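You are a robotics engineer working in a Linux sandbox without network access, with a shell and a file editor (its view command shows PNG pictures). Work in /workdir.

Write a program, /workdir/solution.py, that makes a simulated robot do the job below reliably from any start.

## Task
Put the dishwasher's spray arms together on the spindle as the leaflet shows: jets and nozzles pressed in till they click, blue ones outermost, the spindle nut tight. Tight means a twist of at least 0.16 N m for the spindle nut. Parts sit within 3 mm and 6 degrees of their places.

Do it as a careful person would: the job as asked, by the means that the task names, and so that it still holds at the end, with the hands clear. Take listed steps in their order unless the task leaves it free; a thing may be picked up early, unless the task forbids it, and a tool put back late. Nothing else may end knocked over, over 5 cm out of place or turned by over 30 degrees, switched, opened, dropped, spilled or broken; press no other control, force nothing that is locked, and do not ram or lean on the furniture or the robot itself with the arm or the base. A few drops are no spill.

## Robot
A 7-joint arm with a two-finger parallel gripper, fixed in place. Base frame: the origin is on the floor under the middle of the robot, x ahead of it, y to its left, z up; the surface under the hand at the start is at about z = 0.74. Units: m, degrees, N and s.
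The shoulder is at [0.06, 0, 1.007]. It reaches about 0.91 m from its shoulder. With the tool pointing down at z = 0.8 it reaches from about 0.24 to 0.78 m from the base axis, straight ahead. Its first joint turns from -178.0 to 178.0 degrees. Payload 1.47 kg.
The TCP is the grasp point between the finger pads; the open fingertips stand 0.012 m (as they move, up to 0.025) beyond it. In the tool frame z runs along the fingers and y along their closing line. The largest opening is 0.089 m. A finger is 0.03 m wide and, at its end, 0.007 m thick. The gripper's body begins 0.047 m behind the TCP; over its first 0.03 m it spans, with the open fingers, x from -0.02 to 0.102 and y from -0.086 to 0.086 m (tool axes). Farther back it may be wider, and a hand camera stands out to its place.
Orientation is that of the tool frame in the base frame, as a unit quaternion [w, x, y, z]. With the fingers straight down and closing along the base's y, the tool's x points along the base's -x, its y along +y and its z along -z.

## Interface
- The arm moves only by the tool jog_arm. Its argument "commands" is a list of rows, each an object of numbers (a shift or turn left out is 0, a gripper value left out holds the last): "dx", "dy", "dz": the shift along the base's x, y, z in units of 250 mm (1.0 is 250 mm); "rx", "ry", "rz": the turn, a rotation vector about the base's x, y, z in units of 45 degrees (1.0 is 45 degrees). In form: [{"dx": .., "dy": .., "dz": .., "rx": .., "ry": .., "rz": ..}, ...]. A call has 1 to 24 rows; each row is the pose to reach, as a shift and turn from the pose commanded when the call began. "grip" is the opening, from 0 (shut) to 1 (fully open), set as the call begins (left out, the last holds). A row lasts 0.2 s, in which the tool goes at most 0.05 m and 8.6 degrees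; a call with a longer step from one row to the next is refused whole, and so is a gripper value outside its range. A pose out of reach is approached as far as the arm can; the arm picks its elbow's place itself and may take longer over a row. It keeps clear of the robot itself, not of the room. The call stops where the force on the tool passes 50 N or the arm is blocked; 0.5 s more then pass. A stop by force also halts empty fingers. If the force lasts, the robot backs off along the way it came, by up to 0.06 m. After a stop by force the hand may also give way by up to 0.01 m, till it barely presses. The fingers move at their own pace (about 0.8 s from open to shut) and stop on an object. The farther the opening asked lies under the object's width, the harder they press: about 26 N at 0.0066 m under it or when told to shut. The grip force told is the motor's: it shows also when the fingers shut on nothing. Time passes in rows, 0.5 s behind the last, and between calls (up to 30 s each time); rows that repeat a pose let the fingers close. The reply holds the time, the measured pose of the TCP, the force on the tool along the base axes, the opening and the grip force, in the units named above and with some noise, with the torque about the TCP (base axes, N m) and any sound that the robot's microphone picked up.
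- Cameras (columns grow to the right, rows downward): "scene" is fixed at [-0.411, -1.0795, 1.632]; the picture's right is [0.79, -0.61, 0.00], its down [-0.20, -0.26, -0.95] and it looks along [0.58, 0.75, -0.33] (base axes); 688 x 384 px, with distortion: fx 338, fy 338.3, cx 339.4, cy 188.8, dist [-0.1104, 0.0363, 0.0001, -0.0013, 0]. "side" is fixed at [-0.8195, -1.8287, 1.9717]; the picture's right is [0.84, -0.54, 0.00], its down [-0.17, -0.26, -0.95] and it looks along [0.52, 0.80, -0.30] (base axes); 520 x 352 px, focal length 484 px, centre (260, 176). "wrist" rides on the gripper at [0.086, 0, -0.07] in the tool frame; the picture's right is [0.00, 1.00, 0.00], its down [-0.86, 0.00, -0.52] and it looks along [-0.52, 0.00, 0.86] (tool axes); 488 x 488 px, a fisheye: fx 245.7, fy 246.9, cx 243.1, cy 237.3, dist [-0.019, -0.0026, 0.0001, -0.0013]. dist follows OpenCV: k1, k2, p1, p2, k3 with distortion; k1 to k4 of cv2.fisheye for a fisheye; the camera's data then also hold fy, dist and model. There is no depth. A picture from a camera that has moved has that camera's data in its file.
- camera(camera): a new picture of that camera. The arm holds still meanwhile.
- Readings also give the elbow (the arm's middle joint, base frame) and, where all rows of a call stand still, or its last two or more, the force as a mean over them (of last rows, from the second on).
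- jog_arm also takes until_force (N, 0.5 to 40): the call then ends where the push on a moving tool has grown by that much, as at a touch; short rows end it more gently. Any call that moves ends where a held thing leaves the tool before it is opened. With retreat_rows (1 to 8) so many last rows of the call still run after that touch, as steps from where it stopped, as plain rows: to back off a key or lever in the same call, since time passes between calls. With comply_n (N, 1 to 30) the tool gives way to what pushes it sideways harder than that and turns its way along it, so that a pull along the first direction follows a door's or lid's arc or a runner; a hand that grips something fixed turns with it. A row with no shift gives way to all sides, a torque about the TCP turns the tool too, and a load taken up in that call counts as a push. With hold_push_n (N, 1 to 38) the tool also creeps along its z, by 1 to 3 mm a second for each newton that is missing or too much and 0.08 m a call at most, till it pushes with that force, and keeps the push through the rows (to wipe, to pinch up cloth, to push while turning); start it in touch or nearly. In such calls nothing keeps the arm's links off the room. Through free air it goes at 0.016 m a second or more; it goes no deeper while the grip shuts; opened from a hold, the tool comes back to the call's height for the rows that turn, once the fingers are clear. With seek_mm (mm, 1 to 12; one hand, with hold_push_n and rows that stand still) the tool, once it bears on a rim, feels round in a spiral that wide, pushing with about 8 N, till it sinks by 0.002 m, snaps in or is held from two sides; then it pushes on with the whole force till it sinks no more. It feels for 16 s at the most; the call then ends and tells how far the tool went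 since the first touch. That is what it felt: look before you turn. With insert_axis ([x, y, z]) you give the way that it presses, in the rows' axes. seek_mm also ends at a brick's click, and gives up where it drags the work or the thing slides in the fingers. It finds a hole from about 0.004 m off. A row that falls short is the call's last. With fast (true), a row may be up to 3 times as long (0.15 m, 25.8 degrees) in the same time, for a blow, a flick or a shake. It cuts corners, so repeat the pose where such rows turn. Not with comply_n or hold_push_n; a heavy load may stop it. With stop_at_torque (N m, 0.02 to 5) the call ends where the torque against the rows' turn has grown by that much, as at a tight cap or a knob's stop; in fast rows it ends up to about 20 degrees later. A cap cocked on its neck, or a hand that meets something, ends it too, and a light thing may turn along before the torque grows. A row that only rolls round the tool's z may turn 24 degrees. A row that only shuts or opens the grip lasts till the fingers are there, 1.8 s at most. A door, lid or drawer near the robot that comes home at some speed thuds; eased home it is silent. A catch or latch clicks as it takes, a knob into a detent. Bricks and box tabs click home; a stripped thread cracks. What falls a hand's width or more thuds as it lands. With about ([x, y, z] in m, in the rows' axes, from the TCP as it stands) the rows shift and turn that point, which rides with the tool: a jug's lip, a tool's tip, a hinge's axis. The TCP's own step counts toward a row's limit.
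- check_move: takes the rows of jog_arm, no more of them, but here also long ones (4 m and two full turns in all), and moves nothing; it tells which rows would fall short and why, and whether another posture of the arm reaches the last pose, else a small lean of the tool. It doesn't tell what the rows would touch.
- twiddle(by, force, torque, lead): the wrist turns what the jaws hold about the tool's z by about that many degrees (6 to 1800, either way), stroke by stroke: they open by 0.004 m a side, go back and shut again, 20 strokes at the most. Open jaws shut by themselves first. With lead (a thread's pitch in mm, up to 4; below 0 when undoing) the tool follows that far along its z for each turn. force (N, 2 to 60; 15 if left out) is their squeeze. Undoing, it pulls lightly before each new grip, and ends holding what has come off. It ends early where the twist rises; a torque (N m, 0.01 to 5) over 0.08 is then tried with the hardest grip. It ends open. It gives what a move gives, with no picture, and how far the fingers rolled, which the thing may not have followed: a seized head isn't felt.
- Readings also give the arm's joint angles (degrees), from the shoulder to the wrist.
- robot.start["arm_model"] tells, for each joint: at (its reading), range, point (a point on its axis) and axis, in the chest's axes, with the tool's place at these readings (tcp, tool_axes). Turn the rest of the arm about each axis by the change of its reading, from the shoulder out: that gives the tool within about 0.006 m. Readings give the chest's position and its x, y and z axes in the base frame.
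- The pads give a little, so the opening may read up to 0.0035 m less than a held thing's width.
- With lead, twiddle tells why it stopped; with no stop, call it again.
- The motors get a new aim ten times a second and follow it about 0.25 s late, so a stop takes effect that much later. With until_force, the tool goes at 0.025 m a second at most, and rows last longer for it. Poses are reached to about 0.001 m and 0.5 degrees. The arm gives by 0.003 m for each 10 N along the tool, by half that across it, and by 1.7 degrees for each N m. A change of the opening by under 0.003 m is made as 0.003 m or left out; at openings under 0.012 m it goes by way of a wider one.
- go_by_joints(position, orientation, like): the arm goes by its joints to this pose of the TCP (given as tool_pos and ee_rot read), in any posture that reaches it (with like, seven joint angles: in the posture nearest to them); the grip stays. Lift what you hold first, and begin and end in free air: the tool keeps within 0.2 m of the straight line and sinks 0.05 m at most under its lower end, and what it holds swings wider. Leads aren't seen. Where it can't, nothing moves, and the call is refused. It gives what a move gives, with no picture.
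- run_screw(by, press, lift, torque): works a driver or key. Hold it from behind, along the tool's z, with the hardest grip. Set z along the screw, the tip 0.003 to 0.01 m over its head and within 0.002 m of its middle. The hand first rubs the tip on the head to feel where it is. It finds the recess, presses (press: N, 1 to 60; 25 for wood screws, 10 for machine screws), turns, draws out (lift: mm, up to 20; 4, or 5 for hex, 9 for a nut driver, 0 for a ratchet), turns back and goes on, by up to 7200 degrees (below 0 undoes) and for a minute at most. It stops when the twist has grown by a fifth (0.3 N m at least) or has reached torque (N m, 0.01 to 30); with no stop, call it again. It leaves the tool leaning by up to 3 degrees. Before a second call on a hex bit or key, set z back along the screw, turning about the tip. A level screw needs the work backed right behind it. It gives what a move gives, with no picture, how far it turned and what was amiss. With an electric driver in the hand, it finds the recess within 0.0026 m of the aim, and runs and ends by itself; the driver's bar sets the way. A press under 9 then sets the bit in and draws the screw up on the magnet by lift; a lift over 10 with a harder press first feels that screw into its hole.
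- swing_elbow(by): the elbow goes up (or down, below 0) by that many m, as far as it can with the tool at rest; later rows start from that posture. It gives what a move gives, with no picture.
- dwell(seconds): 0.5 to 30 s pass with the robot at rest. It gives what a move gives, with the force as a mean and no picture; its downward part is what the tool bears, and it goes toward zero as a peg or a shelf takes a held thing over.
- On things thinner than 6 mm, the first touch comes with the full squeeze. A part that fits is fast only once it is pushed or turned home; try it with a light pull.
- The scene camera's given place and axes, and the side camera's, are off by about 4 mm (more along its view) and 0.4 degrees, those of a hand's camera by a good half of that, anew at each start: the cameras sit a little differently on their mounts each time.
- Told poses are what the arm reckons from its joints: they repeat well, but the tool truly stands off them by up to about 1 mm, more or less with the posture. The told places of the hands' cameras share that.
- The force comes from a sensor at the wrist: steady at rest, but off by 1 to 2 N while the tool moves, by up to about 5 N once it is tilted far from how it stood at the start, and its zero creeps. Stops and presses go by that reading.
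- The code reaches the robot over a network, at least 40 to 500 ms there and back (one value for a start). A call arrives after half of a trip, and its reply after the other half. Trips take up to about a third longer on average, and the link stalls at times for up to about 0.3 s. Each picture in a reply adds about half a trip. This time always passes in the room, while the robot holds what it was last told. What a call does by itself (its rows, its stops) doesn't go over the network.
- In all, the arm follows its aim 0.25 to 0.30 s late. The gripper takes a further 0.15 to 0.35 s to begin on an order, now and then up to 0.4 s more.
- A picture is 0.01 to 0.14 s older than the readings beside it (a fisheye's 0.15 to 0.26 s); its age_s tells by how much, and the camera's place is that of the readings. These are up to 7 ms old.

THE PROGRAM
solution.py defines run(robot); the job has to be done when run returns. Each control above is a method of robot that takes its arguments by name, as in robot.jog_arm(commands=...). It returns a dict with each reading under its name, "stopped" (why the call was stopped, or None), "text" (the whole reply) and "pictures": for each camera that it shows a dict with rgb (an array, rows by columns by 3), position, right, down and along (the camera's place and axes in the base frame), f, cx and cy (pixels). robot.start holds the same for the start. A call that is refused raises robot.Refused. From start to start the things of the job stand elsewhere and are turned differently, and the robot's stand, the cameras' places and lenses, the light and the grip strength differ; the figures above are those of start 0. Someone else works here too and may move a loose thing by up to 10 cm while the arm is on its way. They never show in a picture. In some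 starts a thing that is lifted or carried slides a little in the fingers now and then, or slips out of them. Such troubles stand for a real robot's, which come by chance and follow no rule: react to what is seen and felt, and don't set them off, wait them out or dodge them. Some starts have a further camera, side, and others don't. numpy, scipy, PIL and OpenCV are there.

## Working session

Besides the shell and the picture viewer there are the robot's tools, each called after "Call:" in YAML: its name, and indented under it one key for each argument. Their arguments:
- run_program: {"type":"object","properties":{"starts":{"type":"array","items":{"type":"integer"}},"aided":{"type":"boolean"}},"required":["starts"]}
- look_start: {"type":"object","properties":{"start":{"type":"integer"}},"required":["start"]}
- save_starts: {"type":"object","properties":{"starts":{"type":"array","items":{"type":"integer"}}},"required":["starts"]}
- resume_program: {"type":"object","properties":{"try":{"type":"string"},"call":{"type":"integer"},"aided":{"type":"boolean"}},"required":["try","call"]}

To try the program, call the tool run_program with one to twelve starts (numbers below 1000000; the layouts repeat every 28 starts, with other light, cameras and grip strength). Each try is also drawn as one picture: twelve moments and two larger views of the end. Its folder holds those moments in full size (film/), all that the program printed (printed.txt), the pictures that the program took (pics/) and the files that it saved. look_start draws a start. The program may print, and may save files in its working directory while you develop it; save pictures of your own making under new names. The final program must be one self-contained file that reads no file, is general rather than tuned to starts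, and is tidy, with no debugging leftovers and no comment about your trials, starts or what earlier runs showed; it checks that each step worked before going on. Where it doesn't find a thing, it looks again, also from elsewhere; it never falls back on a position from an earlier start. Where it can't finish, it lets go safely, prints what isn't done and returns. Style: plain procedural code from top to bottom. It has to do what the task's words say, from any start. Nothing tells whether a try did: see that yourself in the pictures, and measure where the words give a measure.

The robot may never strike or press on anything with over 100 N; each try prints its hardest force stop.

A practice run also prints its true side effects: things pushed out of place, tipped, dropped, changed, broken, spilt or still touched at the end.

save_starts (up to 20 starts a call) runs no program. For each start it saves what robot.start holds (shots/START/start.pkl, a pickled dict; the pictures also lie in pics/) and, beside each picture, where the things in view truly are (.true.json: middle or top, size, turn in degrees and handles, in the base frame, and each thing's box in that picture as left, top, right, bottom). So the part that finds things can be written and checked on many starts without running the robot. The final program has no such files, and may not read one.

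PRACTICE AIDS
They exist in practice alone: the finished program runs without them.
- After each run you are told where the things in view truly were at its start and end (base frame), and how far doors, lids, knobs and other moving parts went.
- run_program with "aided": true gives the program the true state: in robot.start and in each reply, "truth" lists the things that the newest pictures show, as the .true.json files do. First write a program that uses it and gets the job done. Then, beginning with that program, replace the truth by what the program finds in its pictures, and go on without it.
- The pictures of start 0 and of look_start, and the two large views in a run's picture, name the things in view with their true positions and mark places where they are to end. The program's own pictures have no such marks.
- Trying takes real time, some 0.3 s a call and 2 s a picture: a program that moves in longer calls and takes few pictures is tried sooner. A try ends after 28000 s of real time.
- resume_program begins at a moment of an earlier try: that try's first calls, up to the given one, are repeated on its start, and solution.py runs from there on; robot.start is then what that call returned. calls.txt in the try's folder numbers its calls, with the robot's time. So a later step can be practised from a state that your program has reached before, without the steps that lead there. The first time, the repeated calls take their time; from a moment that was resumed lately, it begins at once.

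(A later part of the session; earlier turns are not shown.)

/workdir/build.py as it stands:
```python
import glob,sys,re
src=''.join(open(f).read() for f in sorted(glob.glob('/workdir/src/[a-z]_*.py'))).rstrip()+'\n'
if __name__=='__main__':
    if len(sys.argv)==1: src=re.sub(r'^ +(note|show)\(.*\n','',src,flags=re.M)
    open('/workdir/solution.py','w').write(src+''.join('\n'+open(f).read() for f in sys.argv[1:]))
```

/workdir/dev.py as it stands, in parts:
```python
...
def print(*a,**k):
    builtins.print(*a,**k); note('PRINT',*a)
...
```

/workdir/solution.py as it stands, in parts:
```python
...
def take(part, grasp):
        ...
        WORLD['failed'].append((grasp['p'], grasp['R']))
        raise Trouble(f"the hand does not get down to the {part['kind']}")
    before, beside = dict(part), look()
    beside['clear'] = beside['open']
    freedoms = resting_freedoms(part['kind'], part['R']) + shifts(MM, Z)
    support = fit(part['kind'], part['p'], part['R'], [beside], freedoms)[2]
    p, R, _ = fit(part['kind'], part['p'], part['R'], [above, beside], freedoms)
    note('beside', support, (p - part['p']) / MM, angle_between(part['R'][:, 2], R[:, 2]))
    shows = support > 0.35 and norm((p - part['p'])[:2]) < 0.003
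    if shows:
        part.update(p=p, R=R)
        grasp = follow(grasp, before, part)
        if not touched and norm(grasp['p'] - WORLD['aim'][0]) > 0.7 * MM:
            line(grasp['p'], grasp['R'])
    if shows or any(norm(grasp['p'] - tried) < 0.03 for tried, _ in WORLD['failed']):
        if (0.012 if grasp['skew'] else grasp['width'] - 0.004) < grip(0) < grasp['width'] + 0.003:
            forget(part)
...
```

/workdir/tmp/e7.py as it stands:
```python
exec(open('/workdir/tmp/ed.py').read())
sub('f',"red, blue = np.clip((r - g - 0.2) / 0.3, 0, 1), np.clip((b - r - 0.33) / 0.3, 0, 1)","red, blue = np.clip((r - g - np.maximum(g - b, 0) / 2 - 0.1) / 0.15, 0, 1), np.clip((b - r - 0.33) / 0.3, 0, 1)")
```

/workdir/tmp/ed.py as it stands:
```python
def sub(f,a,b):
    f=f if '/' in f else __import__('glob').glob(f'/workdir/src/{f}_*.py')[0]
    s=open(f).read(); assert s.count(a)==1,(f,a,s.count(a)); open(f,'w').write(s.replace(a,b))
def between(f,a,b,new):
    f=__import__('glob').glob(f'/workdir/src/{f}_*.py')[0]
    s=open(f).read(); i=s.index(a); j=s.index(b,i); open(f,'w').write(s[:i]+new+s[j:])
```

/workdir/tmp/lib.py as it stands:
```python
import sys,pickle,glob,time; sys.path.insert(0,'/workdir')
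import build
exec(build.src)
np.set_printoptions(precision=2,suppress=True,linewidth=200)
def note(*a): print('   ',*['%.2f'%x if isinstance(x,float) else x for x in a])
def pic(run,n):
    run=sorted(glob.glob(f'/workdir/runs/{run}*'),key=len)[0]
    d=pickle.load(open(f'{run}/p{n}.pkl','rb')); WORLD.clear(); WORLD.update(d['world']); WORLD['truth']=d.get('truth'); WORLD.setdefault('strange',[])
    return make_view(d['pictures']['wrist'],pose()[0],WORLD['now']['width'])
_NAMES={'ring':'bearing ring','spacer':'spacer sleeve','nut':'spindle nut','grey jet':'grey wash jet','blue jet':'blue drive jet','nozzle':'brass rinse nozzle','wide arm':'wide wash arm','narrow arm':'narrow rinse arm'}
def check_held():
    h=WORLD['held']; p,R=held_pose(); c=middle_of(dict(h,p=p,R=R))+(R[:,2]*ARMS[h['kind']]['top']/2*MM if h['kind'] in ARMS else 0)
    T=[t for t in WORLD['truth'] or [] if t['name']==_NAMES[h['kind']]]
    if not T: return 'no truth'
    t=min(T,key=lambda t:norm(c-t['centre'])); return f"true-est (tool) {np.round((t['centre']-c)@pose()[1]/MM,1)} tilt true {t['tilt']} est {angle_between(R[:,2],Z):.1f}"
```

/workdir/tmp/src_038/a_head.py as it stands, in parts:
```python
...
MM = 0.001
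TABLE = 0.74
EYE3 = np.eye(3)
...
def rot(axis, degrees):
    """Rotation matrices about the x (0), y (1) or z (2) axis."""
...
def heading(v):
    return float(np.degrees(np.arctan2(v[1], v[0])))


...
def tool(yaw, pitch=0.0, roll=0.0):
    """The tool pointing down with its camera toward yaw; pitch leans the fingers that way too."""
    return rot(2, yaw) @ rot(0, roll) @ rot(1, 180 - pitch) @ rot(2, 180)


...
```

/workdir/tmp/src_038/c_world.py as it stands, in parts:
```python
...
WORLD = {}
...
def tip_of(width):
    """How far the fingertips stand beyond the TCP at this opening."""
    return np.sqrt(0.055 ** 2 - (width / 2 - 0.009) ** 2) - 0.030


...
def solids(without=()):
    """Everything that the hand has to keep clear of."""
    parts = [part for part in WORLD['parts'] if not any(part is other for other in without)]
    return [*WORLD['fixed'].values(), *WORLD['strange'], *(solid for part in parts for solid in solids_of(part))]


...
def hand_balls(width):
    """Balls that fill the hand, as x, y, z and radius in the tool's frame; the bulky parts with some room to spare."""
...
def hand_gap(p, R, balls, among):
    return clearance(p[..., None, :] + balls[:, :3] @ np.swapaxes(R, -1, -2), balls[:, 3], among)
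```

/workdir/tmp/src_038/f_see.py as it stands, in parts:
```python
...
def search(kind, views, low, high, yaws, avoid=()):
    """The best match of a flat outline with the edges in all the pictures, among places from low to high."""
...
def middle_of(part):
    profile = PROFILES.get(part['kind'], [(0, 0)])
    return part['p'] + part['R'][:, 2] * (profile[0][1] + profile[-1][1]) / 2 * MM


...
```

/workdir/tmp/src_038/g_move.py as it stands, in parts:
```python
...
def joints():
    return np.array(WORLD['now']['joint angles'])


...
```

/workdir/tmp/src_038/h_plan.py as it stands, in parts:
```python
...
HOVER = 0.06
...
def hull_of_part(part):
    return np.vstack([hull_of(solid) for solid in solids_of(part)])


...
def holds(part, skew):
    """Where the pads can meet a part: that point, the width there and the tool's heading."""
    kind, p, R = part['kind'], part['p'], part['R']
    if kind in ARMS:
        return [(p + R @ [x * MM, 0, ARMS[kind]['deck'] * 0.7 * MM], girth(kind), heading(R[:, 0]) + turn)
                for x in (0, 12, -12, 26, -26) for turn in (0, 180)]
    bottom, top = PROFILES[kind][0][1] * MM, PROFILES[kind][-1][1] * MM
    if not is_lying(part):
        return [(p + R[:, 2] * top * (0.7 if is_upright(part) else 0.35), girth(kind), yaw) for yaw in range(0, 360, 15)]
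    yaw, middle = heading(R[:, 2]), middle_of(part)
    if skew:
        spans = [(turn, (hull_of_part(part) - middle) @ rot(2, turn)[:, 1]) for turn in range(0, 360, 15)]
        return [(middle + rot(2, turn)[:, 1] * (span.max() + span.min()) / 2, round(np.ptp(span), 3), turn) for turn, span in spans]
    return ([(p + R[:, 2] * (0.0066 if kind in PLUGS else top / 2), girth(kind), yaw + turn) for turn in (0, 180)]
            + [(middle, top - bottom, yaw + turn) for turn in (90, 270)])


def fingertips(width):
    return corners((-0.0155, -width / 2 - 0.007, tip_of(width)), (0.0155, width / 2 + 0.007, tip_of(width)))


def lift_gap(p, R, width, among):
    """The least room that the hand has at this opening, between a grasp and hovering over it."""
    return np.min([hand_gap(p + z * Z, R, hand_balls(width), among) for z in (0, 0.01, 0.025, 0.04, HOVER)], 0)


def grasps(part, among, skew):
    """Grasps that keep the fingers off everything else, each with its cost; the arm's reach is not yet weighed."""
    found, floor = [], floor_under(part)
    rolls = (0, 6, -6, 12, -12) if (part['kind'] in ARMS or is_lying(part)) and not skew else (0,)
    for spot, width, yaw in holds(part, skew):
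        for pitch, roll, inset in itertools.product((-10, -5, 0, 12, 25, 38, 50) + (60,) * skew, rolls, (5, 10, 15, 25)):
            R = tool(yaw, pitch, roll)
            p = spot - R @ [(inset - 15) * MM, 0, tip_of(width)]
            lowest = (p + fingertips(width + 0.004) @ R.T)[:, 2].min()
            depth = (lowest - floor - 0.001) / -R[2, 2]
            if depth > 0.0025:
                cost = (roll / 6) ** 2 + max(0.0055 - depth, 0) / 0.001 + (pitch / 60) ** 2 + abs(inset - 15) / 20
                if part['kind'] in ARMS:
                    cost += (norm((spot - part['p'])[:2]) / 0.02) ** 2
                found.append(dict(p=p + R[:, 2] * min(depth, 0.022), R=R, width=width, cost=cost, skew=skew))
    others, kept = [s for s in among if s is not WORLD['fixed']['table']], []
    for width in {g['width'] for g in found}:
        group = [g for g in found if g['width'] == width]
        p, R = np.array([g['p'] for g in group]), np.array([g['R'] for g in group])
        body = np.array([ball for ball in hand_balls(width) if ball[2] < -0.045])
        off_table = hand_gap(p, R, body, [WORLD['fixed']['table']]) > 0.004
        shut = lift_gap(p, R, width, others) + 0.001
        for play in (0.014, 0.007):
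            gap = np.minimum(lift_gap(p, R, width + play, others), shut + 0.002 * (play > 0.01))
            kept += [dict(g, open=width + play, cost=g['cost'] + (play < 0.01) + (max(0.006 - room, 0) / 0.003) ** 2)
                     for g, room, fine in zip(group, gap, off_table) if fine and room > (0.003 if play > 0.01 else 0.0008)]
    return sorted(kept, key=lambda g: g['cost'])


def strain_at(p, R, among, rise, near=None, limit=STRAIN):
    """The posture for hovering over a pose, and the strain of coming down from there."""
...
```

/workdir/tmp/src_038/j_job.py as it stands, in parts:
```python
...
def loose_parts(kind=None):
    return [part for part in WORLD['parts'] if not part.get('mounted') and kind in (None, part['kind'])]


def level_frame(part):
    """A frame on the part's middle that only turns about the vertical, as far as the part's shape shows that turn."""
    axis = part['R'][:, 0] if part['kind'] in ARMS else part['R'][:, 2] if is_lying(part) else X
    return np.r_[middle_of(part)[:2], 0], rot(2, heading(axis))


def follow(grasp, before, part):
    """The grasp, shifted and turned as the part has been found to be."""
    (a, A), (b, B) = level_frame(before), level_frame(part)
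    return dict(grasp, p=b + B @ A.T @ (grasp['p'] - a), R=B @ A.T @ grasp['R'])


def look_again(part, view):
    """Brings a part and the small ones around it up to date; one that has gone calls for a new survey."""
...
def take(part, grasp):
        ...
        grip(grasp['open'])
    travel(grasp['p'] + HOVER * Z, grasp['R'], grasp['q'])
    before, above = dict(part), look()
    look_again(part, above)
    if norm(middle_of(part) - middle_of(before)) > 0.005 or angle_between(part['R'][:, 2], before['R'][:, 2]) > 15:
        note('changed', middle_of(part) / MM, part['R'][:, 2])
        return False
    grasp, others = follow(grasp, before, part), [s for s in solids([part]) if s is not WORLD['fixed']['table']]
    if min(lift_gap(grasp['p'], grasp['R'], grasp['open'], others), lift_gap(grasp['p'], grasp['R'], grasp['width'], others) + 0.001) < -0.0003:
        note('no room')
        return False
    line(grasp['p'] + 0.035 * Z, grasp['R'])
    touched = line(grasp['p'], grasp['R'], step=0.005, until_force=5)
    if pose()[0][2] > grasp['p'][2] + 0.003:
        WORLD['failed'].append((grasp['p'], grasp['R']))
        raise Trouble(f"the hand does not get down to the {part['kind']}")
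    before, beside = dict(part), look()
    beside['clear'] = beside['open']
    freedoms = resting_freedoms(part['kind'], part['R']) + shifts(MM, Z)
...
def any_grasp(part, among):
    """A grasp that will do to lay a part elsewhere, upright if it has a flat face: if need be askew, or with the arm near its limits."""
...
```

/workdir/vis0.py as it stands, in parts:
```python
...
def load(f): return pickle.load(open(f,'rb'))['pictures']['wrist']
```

View /workdir/tmp/a.png

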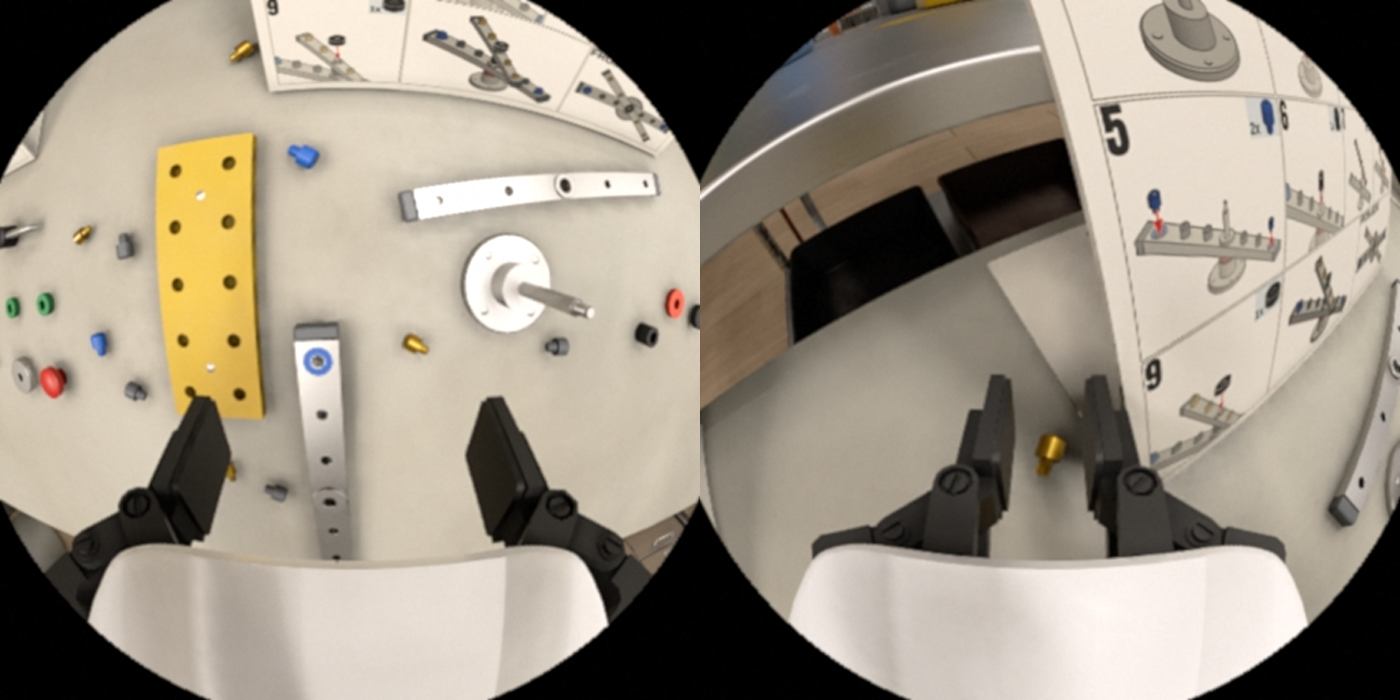

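```bash
cd /workdir && cat > tmp/t80.py <<'EOF'
exec(open('/workdir/tmp/lib.py').read())
v=pic('038_start79',45); part=[p for p in loose_parts('nozzle') if p['p'][0]>0.85][0]
among=solids([part]); others=[s for s in among if s is not WORLD['fixed']['table']]
middle=middle_of(part); hull=hull_of_part(part); res=[]
for turn in np.arange(-90,60,5):
    span=(hull-middle)@rot(2,turn)[:,1]; spot=middle+rot(2,turn)[:,1]*(span.max()+span.min())/2; width=np.ptp(span)
    C=[]
    for pitch,roll,inset in itertools.product((12,25,38,44,50,55,60,66,72),(0,8,-8,16,-16,24,-24,32,-32),(3,5,10,15)):
        R=tool(turn,pitch,roll); p=spot-R@[(inset-15)*MM,0,tip_of(width)]
        lowest=(p+fingertips(width+0.004)@R.T)[:,2].min(); depth=(lowest-TABLE-0.001)/-R[2,2]
        if depth>0.0025: C.append((p+R[:,2]*min(depth,0.022),R,pitch,roll,inset,depth))
    p,R=np.array([c[0] for c in C]),np.array([c[1] for c in C])
    gap=lift_gap(p,R,width+0.007,others)
    body=np.array([b for b in hand_balls(width) if b[2]<-0.045]); ot=hand_gap(p,R,body,[WORLD['fixed']['table']])
    for c,g,o in zip(C,gap,ot):
        if g>0.0008 and o>0.004:
            q,s=strain_at(c[0],c[1],among,HOVER,joints(),30)
            if q is not None: res.append((g*1e3,s,turn,*c[2:5],c[5]*1e3,width*1e3))
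res=np.array(res); print(len(res),heading(part['R'][:,2])); print('gap strain turn pitch roll inset depth width')
print(res[np.argsort(-res[:,0])][:25]); r0=res[res[:,4]==0]; print(r0[np.argsort(-r0[:,0])][:25])
r0=res[abs(res[:,4])==8]; print(r0[np.argsort(-r0[:,0])][:10])
EOF
time python3 tmp/t80.py
```

```text
3 -50.348134541471545
gap strain turn pitch roll inset depth width
[[  2.01   1.98 -35.    60.     0.     5.     3.46  17.91]
 [  1.51   0.16 -30.    60.     0.     5.     3.48  18.59]
 [  1.03   2.72 -35.    55.     0.     5.     3.47  17.91]]
[[  2.01   1.98 -35.    60.     0.     5.     3.46  17.91]
 [  1.51   0.16 -30.    60.     0.     5.     3.48  18.59]
 [  1.03   2.72 -35.    55.     0.     5.     3.47  17.91]]
[]
real	0m2.060s
user	0m2.184s
sys	0m0.068s
```

```bash
cd /workdir && cat > tmp/e8.py <<'EOF'
exec(open('/workdir/tmp/ed.py').read())
sub('j','''    """The grasp, shifted and turned as the part has been found to be."""
    (a, A), (b, B) = level_frame(before), level_frame(part)
    return dict(grasp, p=b + B @ A.T @ (grasp['p'] - a), R=B @ A.T @ grasp['R'])
''','''    """The grasp, shifted as the part has been found to be, and turned with it unless it is askew anyway."""
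    (a, A), (b, B) = level_frame(before), level_frame(part)
    turn = EYE3 if grasp['skew'] else B @ A.T
    return dict(grasp, p=b + turn @ (grasp['p'] - a), R=turn @ grasp['R'])
''')
sub('h',"@ rot(2, turn)[:, 1]) for turn in range(0, 360, 15)]","@ rot(2, turn)[:, 1]) for turn in range(0, 360, 6)]")
sub('h',"if fine and room > (0.003 if play > 0.01 else 0.0008)]","if fine and room > (0.003 if play > 0.01 else least_room())]")
sub('h','''def grasps(part, among, skew):''','''def least_room():
    """The room that is asked for round the fingers: less of what was kept to spare, the more often a step has failed."""
    return 0.0008 - 0.0007 * np.clip(WORLD['failures'] - 1, 0, 4)


def grasps(part, among, skew):''')
sub('j',"""    if min(lift_gap(grasp['p'], grasp['R'], grasp['open'], others), lift_gap(grasp['p'], grasp['R'], grasp['width'], others) + 0.001) < -0.0003:
        note('no room')
""","""    room = min(lift_gap(grasp['p'], grasp['R'], grasp['open'], others), lift_gap(grasp['p'], grasp['R'], grasp['width'], others) + 0.001)
    if room < least_room() - 0.0011:
        note('no room')
""")
EOF
python3 tmp/e8.py; cat > tmp/t81.py <<'EOF'
exec(open('/workdir/tmp/lib.py').read())
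for run in ('038_start79','034_start51','032_start23'):
  ns=[l.split()[0] for l in open(f'/workdir/runs/{run}/log.txt') if 'PIC look<take<move_aside' in l]
  for n in ns:
    v=pic(run,n); WORLD.setdefault('taken',[]); part=[p for p in loose_parts('nozzle') if p['p'][0]>0.85]
    if not part: continue
    part=part[0]; WORLD['failed']=[]; out=[]
    for upd in (0,1):
      if upd: look_again(part,v)
      for f in (0,3):
        WORLD['failures']=f; t0=time.time(); g=any_grasp(part,solids([part])); others=[s for s in solids([part]) if s is not WORLD['fixed']['table']]
        out.append(None if not g else (round(heading(g['R'][:,2])),round(lift_gap(g['p'],g['R'],g['open'],others)*1e3,1),round(g['total'],1),round(time.time()-t0,1)))
    print(run,n,[o and tuple(map(float,o)) for o in out])
EOF
python3 tmp/t81.py
```

```text
038_start79 45 [(-30.0, 1.3, 7.1, 5.6), (-30.0, 1.3, 7.1, 4.7), None, (-36.0, 0.3, 11.0, 6.1)]
038_start79 334 [None, (-36.0, 0.3, 11.0, 3.7), None, (-36.0, 0.3, 11.0, 3.5)]
038_start79 337 [None, (-36.0, 0.3, 11.0, 4.0), None, (-36.0, 0.3, 11.0, 3.4)]
038_start79 401 [(-30.0, 1.5, 6.8, 2.9), (-30.0, 1.5, 6.8, 2.8), None, (-36.0, -0.3, 11.7, 2.9)]
038_start79 434 [(-30.0, 0.9, 7.5, 2.9), (-30.0, 0.9, 7.5, 3.1), None, (-36.0, 0.5, 10.7, 3.1)]
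038_start79 462 [(-30.0, 1.4, 6.9, 3.0), (-30.0, 1.4, 6.9, 2.8), None, (-36.0, 0.5, 10.6, 2.8)]
038_start79 495 [(-30.0, 0.8, 7.2, 2.9), (-30.0, 0.8, 7.2, 2.9), None, (-36.0, 0.6, 10.5, 2.9)]
038_start79 523 [(-30.0, 1.0, 7.2, 2.8), (-30.0, 1.0, 7.2, 2.8), None, (-30.0, 0.1, 8.6, 2.6)]
038_start79 556 [(-30.0, 0.9, 7.7, 2.8), (-30.0, 0.9, 7.7, 2.8), None, (-30.0, -0.2, 8.9, 2.7)]
038_start79 584 [(-30.0, 1.4, 6.7, 2.9), (-30.0, 1.4, 6.7, 2.9), None, (-36.0, 0.6, 10.5, 2.7)]
034_start51 45 [(-24.0, 1.8, 6.3, 4.5), (-24.0, 1.8, 6.3, 4.3), (-30.0, 1.8, 6.5, 4.2), (-30.0, 1.8, 6.5, 4.2)]
034_start51 48 [(-30.0, 1.8, 6.5, 4.1), (-30.0, 1.8, 6.5, 4.3), (-30.0, 1.8, 6.6, 4.1), (-30.0, 1.8, 6.6, 4.2)]
032_start23 44 [(-30.0, 0.8, 7.3, 4.3), (-30.0, 0.8, 7.3, 4.3), (-36.0, 1.5, 9.9, 4.2), (-30.0, 0.8, 7.8, 4.7)]
032_start23 47 [(-36.0, 1.5, 9.9, 4.4), (-30.0, 0.8, 7.8, 4.3), (-36.0, 1.1, 10.2, 4.2), (-30.0, 0.5, 8.0, 4.9)]
```

```bash
cd /workdir && for s in 81 99 74 83; do echo == $s; grep -n "PRINT\|TAKE\|STEP" runs/038_start$s/log.txt | cut -c1-150 | grep -B8 -A3 PRINT; done
```

```text
== 81
173:    TAKE grey jet [480.17 125.44 749.  ] axis [ 0.51 -0.86  0.  ] tool [ 0. -0. -1.] total 2.33 False
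200:    STEP ('grey jet', 'wide arm', array([0.1 , 0.  , 0.02]))
201:    TAKE grey jet [473.32 282.24 748.89] axis [-0.99  0.1  -0.01] tool [-0.  0. -1.] total 0.13 False
220:    TAKE grey jet [419.47 145.76 749.  ] axis [-1.    0.01 -0.  ] tool [-0.   -0.1  -0.99] total 4.55 False
230:    TAKE grey jet [419.1  145.41 748.9 ] axis [-1.   -0.01 -0.01] tool [ 0.  0. -1.] total 0.24 False
246:    TAKE grey jet [460.09 125.6  749.  ] axis [-1.    0.01 -0.  ] tool [-0.  0. -1.] total 4.05 False
259:    TAKE grey jet [458.68 125.1  748.87] axis [-1.   -0.02 -0.01] tool [-0. -0. -1.] total 1.77 False
275:    TAKE grey jet [460.83  85.08 749.  ] axis [-1.  0. -0.] tool [-0.  0. -1.] total 4.28 False
286:    PRINT grey jet: no grey jet could be taken
325:    STEP ('grey jet', 'wide arm', array([0.1 , 0.  , 0.02]))
326:    TAKE grey jet [461.12  85.92 748.91] axis [-1.   -0.01  0.  ] tool [ 0.  0. -1.] total 0.09 False
344:    TAKE grey jet [480.27  45.16 749.  ] axis [-1.  0. -0.] tool [-0.  0. -1.] total 4.30 False
== 99
361:    TAKE blue jet [ 588.67 -234.31  748.91] axis [ 0.93 -0.37 -0.01] tool [ 0.08 -0.03 -1.  ] total 1.47 False
384:    TAKE blue jet [ 480.64 -194.78  749.  ] axis [ 0.87 -0.5   0.  ] tool [ 0. -0. -1.] total 1.94 False
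411:    STEP ('spacer', None, None)
424:    TAKE spacer [ 538.46 -255.81  751.86] axis [0. 0. 1.] tool [ 0.  0. -1.] total 0.10 False
448:    STEP ('narrow arm', None, None)
449:    TAKE narrow arm [ 762.66 -181.63  740.13] axis [0. 0. 1.] tool [-0.05 -0.42 -0.91] total 3.98 False
471:    STEP ('nozzle', 'narrow arm', array([0.06, 0.  , 0.01]))
472:    TAKE nozzle [494.21  60.28 747.67] axis [0.2  0.98 0.02] tool [ 0.  0. -1.] total 4.95 False
477:    PRINT nozzle: the nozzle is no longer where it was
508:    STEP ('nozzle', 'narrow arm', array([0.06, 0.  , 0.01]))
509:    TAKE nozzle [449.23 116.96 747.64] axis [-0.95 -0.31  0.01] tool [-0. -0. -1.] total 5.18 False
548:    STEP ('nozzle', 'narrow arm', array([-0.06,  0.  ,  0.01]))
549:    TAKE nozzle [479.76 117.76 747.46] axis [-0.72 -0.69 -0.01] tool [-0. -0. -1.] total 3.59 False
587:    STEP ('nozzle', 'narrow arm', array([0.12, 0.  , 0.01]))
588:    TAKE nozzle [ 562.12 -189.29  747.38] axis [ 0.55  0.83 -0.03] tool [ 0.07 -0.05 -1.  ] total 2.41 False
607:    TAKE nozzle [ 498.75 -193.07  747.5 ] axis [0.5  0.86 0.  ] tool [ 0.  0. -1.] total 0.75 False
614:    TAKE nozzle [ 503.82 -196.    747.4 ] axis [ 0.49  0.87 -0.01] tool [ 0.  0. -1.] total 0.80 False
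656:    PRINT nozzle: the nozzle cannot be brought to its place in this grasp
694:    STEP ('nozzle', 'narrow arm', array([0.12, 0.  , 0.01]))
695:    TAKE nozzle [461.3   65.51 747.4 ] axis [-0.04 -1.   -0.01] tool [-0. -0. -1.] total 0.83 False
732:    STEP ('nozzle', 'narrow arm', array([-0.12,  0.  ,  0.01]))
== 74
389:    STEP ('spacer', None, None)
402:    TAKE spacer [ 722.76 -288.37  751.91] axis [0. 0. 1.] tool [ 0.08  0.02 -1.  ] total 0.17 False
425:    STEP ('narrow arm', None, None)
426:    TAKE narrow arm [ 440.23 -365.72  740.  ] axis [-0.  0.  1.] tool [-0.  0. -1.] total 1.45 False
448:    STEP ('nozzle', 'narrow arm', array([0.06, 0.  , 0.01]))
449:    TAKE nozzle [554.    31.43 747.41] axis [-0.65  0.76 -0.02] tool [-0.  0. -1.] total 2.55 False
489:    STEP ('nozzle', 'narrow arm', array([-0.06,  0.  ,  0.01]))
490:    TAKE nozzle [588.42 -17.83 747.48] axis [-0.88 -0.47 -0.04] tool [-0. -0. -1.] total 2.51 False
506:    PRINT nozzle: the held thing left the tool; the commanded pose is now the measured one
536:    STEP ('nozzle', 'narrow arm', array([-0.06,  0.  ,  0.01]))
537:    TAKE nozzle [ 522.23 -100.5   747.57] axis [ 0.16  0.99 -0.  ] tool [ 0.  0. -1.] total 1.86 False
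582:    STEP ('nozzle', 'narrow arm', array([0.12, 0.  , 0.01]))
== 83
301:    TAKE grey jet [499.86  13.37 749.  ] axis [ 0.86  0.51 -0.  ] tool [-0.07 -0.04 -1.  ] total 2.44 False
326:    STEP ('grey jet', 'wide arm', array([-0.1 ,  0.  ,  0.02]))
327:    TAKE grey jet [667.96 312.39 748.98] axis [ 1.  -0.1  0. ] tool [ 0.  0. -1.] total 4.29 False
345:    TAKE grey jet [480.38 352.7  749.  ] axis [ 1.    0.01 -0.  ] tool [ 0.  0. -1.] total 2.37 False
374:    STEP ('blue jet', 'wide arm', array([0.15, 0.  , 0.02]))
375:    TAKE blue jet [468.43 138.01 748.89] axis [-0.86  0.51  0.  ] tool [-0.  0. -1.] total 2.41 False
405:    STEP ('blue jet', 'wide arm', array([-0.15,  0.  ,  0.02]))
406:    TAKE blue jet [741.22 317.35 748.96] axis [0.97 0.26 0.  ] tool [ 0.04  0.23 -0.97] total 8.92 False
421:    PRINT blue jet: the held thing left the tool; the commanded pose is now the measured one
454:    STEP ('blue jet', 'wide arm', array([-0.15,  0.  ,  0.02]))
455:    TAKE blue jet [795.74 343.03 749.03] axis [0.95 0.3  0.  ] tool [ 0.59  0.19 -0.79] total 1.51 False
474:    TAKE blue jet [480.09 353.36 749.  ] axis [ 0.87  0.49 -0.  ] tool [-0.08 -0.04 -1.  ] total 0.80 False
```

```bash
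cd /workdir && sed -n 200,286p runs/038_start81/log.txt | cut -c1-150 | grep -v "line<\|grip<\|by_joints"; sed -n 344,375p runs/038_start81/log.txt | cut -c1-150 | grep -v "line<\|grip<\|by_joints"; echo; sed -n 614,657p runs/038_start99/log.txt | sed 's/stopped in row \([0-9]*\): touch.*/touch \1/; s/\[0\.[0-9 .]*\] \[/[/' | cut -c1-170
```

```text
    STEP ('grey jet', 'wide arm', array([0.1 , 0.  , 0.02]))
    TAKE grey jet [473.32 282.24 748.89] axis [-0.99  0.1  -0.01] tool [-0.  0. -1.] total 0.13 False
143 PIC look<take<move_aside cpu 66
146 PIC look<take<move_aside cpu 67
    beside 0.50 [ 0.36 -0.14 -0.52] 0.36
150 PIC look<lay_down<move_aside cpu 68
    held grey jet [0.45 0.58 0.61 0.25 0.24 0.61 0.25 0.25 0.4  0.27 0.11 0.08 0.25 0.42 0.34 0.24 0.34 0.22 0.16 0.21] [ 0.81 -0.32  0.88] [-0.01 -0.
    true-est (tool) [-0.2  0.2  0.5] tilt true 90 est 92.3
    TAKE grey jet [419.47 145.76 749.  ] axis [-1.    0.01 -0.  ] tool [-0.   -0.1  -0.99] total 4.55 False
156 PIC look<take<fetch cpu 70
159 PIC look<take<fetch cpu 70
    beside 0.33 [ 0.85 -0.01 -1.18] 0.83
161 PIC look<take<fetch cpu 70
    TAKE grey jet [419.1  145.41 748.9 ] axis [-1.   -0.01 -0.01] tool [ 0.  0. -1.] total 0.24 False
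163 PIC look<take<move_aside cpu 73
166 PIC look<take<move_aside cpu 73
    beside 0.36 [-0.31 -0.04 -0.67] 0.70
170 PIC look<lay_down<move_aside cpu 75
    held grey jet [0.66 0.68 0.27 0.27 0.27 0.26 0.27 0.26 0.65 0.21 0.24 0.25 0.61 0.66 0.43 0.4  0.37 0.26 0.27 0.24] [-0.04 -0.21 -0.03] [ 0.02 -0.
    true-est (tool) [ 0.8 -0.2 -1. ] tilt true 90 est 92.2
    TAKE grey jet [460.09 125.6  749.  ] axis [-1.    0.01 -0.  ] tool [-0.  0. -1.] total 4.05 False
179 PIC look<take<fetch cpu 76
182 PIC look<take<fetch cpu 77
    beside 0.34 [ 1.13 -0.08 -1.41] 1.06
184 PIC look<take<fetch cpu 77
    TAKE grey jet [458.68 125.1  748.87] axis [-1.   -0.02 -0.01] tool [-0. -0. -1.] total 1.77 False
186 PIC look<take<move_aside cpu 80
189 PIC look<take<move_aside cpu 80
    beside 0.42 [ 0.4   0.24 -0.51] 1.02
193 PIC look<lay_down<move_aside cpu 81
    held grey jet [0.49 0.5  0.21 0.16 0.16 0.21 0.14 0.15 0.23 0.13 0.08 0.12 0.52 0.35 0.25 0.3  0.29 0.22 0.07 0.22] [-0.47 -0.41 -0.44] [-0.01  0.
    true-est (tool) [-0.4  0.2 -0. ] tilt true 90 est 91.9
    TAKE grey jet [460.83  85.08 749.  ] axis [-1.  0. -0.] tool [-0.  0. -1.] total 4.28 False
200 PIC look<take<fetch cpu 82
203 PIC look<take<fetch cpu 83
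    beside 0.34 [ 0.74  0.45 -1.07] 0.70
205 PIC look<take<fetch cpu 83
    PRINT grey jet: no grey jet could be taken
    TAKE grey jet [480.27  45.16 749.  ] axis [-1.  0. -0.] tool [-0.  0. -1.] total 4.30 False
250 PIC look<take<fetch cpu 101
253 PIC look<take<fetch cpu 101
    beside 0.36 [ 0.93  0.43 -1.34] 0.77
262 PIC look<carry<set_in cpu 102
    held grey jet [0.55 0.67 0.68 0.18 0.15 0.17 0.12 0.12 0.24 0.1  0.07 0.15 0.66 0.3  0.27 0.33 0.25 0.34 0.17 0.28] [-0.8   0.03  0.29] [-0.01  2.
    true-est (tool) [ 1.4  0.3 -1. ] tilt true 3 est 2.5
    arm wide arm 0.65 [-0.33  0.66  0.06] 89.32 [ 0.27 -0.08]
    high 0.81

    TAKE nozzle [ 503.82 -196.    747.4 ] axis [ 0.49  0.87 -0.01] tool [ 0.  0. -1.] total 0.80 False
435 808s by_joints<travel<take  [ 511.6 -182.   826.3] e[0.3 0.9 0.3] F[-0.2, -0.2, -0.2] w28.9   q[-25.  15.   3. 123.  -1.  42. -81.]
436 PIC look<take<fetch cpu 136
437 810s line<take<fetch  [ 511.5 -182.1  800.7] e[ 0.   0.5 -0.3] F[-0.1, 0.0, 0.0] w28.9  
438 812s line<take<fetch {'until_force': 5} [ 511.4 -182.2  765.8] e[-0.1  0.4 -0.2] F[-0.2, -0.1, 0.0] w28.9  
439 PIC look<take<fetch cpu 136
    beside 0.81 [0.48 0.39 0.96] 0.97
440 814s grip<take<fetch  [ 511.5 -182.2  765.8] e[ 0.   0.4 -0.2] F[-0.2, -0.1, 0.1] w15.0  
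441 817s line<take<fetch {'until_force': 15} [ 511.3 -181.6  825.8] e[-0.2  1.  -0.2] F[-0.1, -0.1, -0.3] w15.0  
442 819s line<travel<hover  [ 511.5 -180.9  900.5] e[0.2 0.7 0.5] F[-0.3, -0.1, -0.2] w15.0  
    REFUSED go_by_joints it found no way there; nothing moved [37.757321976541846, 44.29061879758012, -27.123542369620793, 77.58830142041833, -70.8932474443395, 86.974631
443 822s by_joints<travel<hover  [ 585.5 -169.8  909.1] e[0.5 0.6 0.7] F[-0.3, -0.6, 0.3] w15.0   q[  5.  26. -10.  98. -37.  70.  19.]
444 826s by_joints<travel<hover  [709.1 -28.9 999.7] e[ 0.2 -0.1 -0.3] F[-0.3, -1.0, 0.3] w14.3   q[ 34.  48. -22.  78. -72.  88. 123.]
445 828s line<travel<hover  [708.7 -29.2 888.3] e[-0.2 -0.4  0.1] F[-0.2, -0.8, 0.3] w14.3  
446 PIC look<carry<set_in cpu 137
    held nozzle [-0.54  0.11 -0.57] [0.   1.23 0.  ] at [-16.85   0.11  16.85] [99.99  0.01 -1.72]
    true-est (tool) [-2.  -0.7  2.4] tilt true 1 est 1.1
    arm narrow arm 0.72 [-0.34 -0.31  0.32] 60.53 [0.04 0.02]
447 829s line<enter<set_in  [707.5 -31.2 878.9] e[ 0.3 -0.6  0. ] F[-0.1, -1.0, 0.1] w14.3  
448 832s line<lower<enter {'until_force': 5} [708.1 -31.5 865.2] e[ 0.9 -0.9 22.5] F[0.0, -0.9, 2.4] w14.3 touch 8
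    high 13.53
449 PIC look<tip_from<enter cpu 137
    held nozzle [ 0.04 -0.07  0.08] [0.   0.45 0.05] at [-16.82   0.04  16.93] [99.97  0.09 -2.51]
    true-est (tool) [-3.1 -0.1  1.7] tilt true 6 est 6.0
    arm narrow arm 0.64 [0.41 0.16 1.1 ] 59.95 [-5.99  0.75]
    tip [-6.41  0.29  3.96] axis [-0.05  1.6  57.28]
    deck 8.55 1.82
450 834s bear_down<slide<enter {'hold_push_n': 3.3, 'insert_axis': [0, 0, -1]} [707.6 -30.1 864.7] e F[-0.9, -2.4, 3.2] w14.3  
451 836s bear_down<slide<enter {'hold_push_n': 3.3, 'insert_axis': [0, 0, -1]} [709.  -26.6 863.9] e F[-1.3, -3.1, 1.9] w14.3  
452 838s bear_down<slide<enter {'hold_push_n': 3.3, 'insert_axis': [0, 0, -1]} [710.3 -25.5 863.4] e F[-2.3, -4.8, 3.1] w15.0  
453 839s slide<enter<set_in  [709.2 -25.3 863.1] e F[-0.9, -2.6, 3.0] w15.0  
454 841s line<lower<enter {'until_force': 5} [709.3 -25.9 858.8] e[ 0.1 -0.6  7.7] F[-0.8, -2.4, 3.5] w15.0 touch 7
    drop 6.40
455 845s line<lower<set_in {'until_force': 19} [712.9 -27.2 847.4] e[ 3.6 -1.3 18.6] F[-1.1, -2.4, 6.5] w15.0 touch 17
456 848s line<set_in<press_in  [713.  -27.  887.9] e[ 0.1  0.2 -3.1] F[-0.2, -1.1, 0.1] w15.0  
457 849s line<set_in<press_in  [712.6 -27.1 890.8] e[-0.3  0.1 -0.2] F[-0.2, -0.8, 0.1] w15.0  
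458 850s line<travel<hover  [711.9 -27.8 940. ] e[-0.7 -0.7  0. ] F[-0.1, -1.0, 0.1] w15.0  
459 852s by_joints<travel<hover  [706.8 -27.5 939.8] e[-0.5 -0.9 -0.2] F[-0.3, -1.3, 0.3] w15.0   q[ 23.  52.  -4.  77. -80.  94. 129.]
460 853s line<travel<hover  [707.2 -27.2 893.3] e[-0.1 -0.6 -0.1] F[-0.2, -0.9, 0.3] w15.0  
461 PIC look<carry<set_in cpu 138
    held nozzle [ 9.29  0.06 -0.07] [-0.    6.14 -0.04] at [-11.51   0.11  19.83] [ 99.13   0.01 -13.19]
    true-est (tool) [-0.8 -0.2 -0.2] tilt true 6 est 6.3
    PRINT nozzle: the nozzle cannot be brought to its place in this grasp
462 855s free_hand<run<run {'seconds': 1} [707.1 -27.3 893.4] e F[-0.2, -0.8, 0.3] w15.0  
```

```bash
cd /workdir && python3 - <<'EOF'
import glob,re,pickle,numpy as np
for f in sorted(glob.glob('runs/0[23]*_start*/log.txt')):
    L=open(f).read().split('\n'); last=''
    for i,l in enumerate(L):
        if 'TAKE' in l: last=' '.join(l.split()[1:3])
        if 'left the tool' in l and 'PRINT' not in l:
            m=re.search(r'\[ *([-\d.]+) +([-\d.]+) +([-\d.]+) *\] e',l)
            ps=sorted(glob.glob(f[:-7]+'p2?.pkl'))
            try: sp=pickle.load(open(ps[-1],'rb'))['world']['spindle']
            except Exception: sp=np.zeros(3)
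            p=np.array(m.groups(),float)-sp*1e3
            print(f.split('/')[1],last.split('[')[0],l.split()[2],np.round(p))
EOF
cat runs/03*/log.txt | grep "beside" | awk '{print substr($2,1,3)}' | sort | uniq -c
```

```text
023_start4 nozzle  line<travel<carry [-138.  109.  120.]
023_start8 blue jet by_joints<travel<lay_down [-151.   84.   61.]
024_start4 spacer  by_joints<travel<carry [ 40.   1. 211.]
024_start5 wide arm line<travel<carry [-150.  -47.  246.]
024_start5 spacer  by_joints<travel<carry [-19. -23. 184.]
024_start6 wide arm line<travel<carry [-227.  -64.  120.]
026_start0 wide arm by_joints<travel<carry [-89. -34. 219.]
032_start27 nozzle  by_joints<travel<hover [-201.  110.   64.]
033_start30 narrow arm line<travel<hover [126.  53. 121.]
033_start34 grey jet by_joints<travel<hover [-142.   49.   70.]
033_start35 wide arm line<take<fetch [-99. -16.  62.]
034_start44 grey jet by_joints<travel<lay_down [-153.   80.   67.]
034_start54 blue jet line<travel<hover [-230.  208.  198.]
035_start110 grey jet line<free_hand<run [  9. 159. 100.]
035_start110 nozzle  by_joints<travel<lay_down [-105.  156.   89.]
035_start40 narrow arm line<take<move_aside [  -5. -246.   52.]
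035_start45 spacer  by_joints<travel<hover [-31.  -4. 177.]
035_start77 nozzle  line<lay_down<move_aside [-211.  125.   61.]
036_start60 nozzle  by_joints<travel<hover [-155.  113.   77.]
036_start63 wide arm line<take<fetch [-97. -12.  63.]
036_start63 grey jet by_joints<travel<hover [ 20. 140. 162.]
036_start63 grey jet by_joints<travel<hover [-114.  123.   80.]
036_start63 nozzle  by_joints<travel<hover [  8. 241. 129.]
036_start64 nozzle  by_joints<travel<hover [-111.  113.   84.]
036_start72 nozzle  line<take<move_aside [135. 154.  90.]
038_start74 nozzle  by_joints<travel<hover [-139.  -40.  122.]
038_start83 blue jet by_joints<travel<lay_down [ 44. 365.  90.]
     37 0.0
     10 0.1
     21 0.2
     41 0.3
    103 0.4
    154 0.5
    265 0.6
    460 0.7
    423 0.8
     86 0.9
      1 1.0
```

```bash
cd /workdir && python3 - <<'EOF'
exec(open('/workdir/tmp/ed.py').read())
sub('j',"shows = support > 0.35 and","shows = support > 0.28 and")
EOF
python3 build.py dev.py && python3 -m pyflakes solution.py 2>/dev/null | head; python3 -c "import ast;ast.parse(open('solution.py').read())"; rm -rf tmp/src_039; cp -r src tmp/src_039; df -h /workdir | tail -1
```

```text
/dev/vda        252G   17G   65G  20% /
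```

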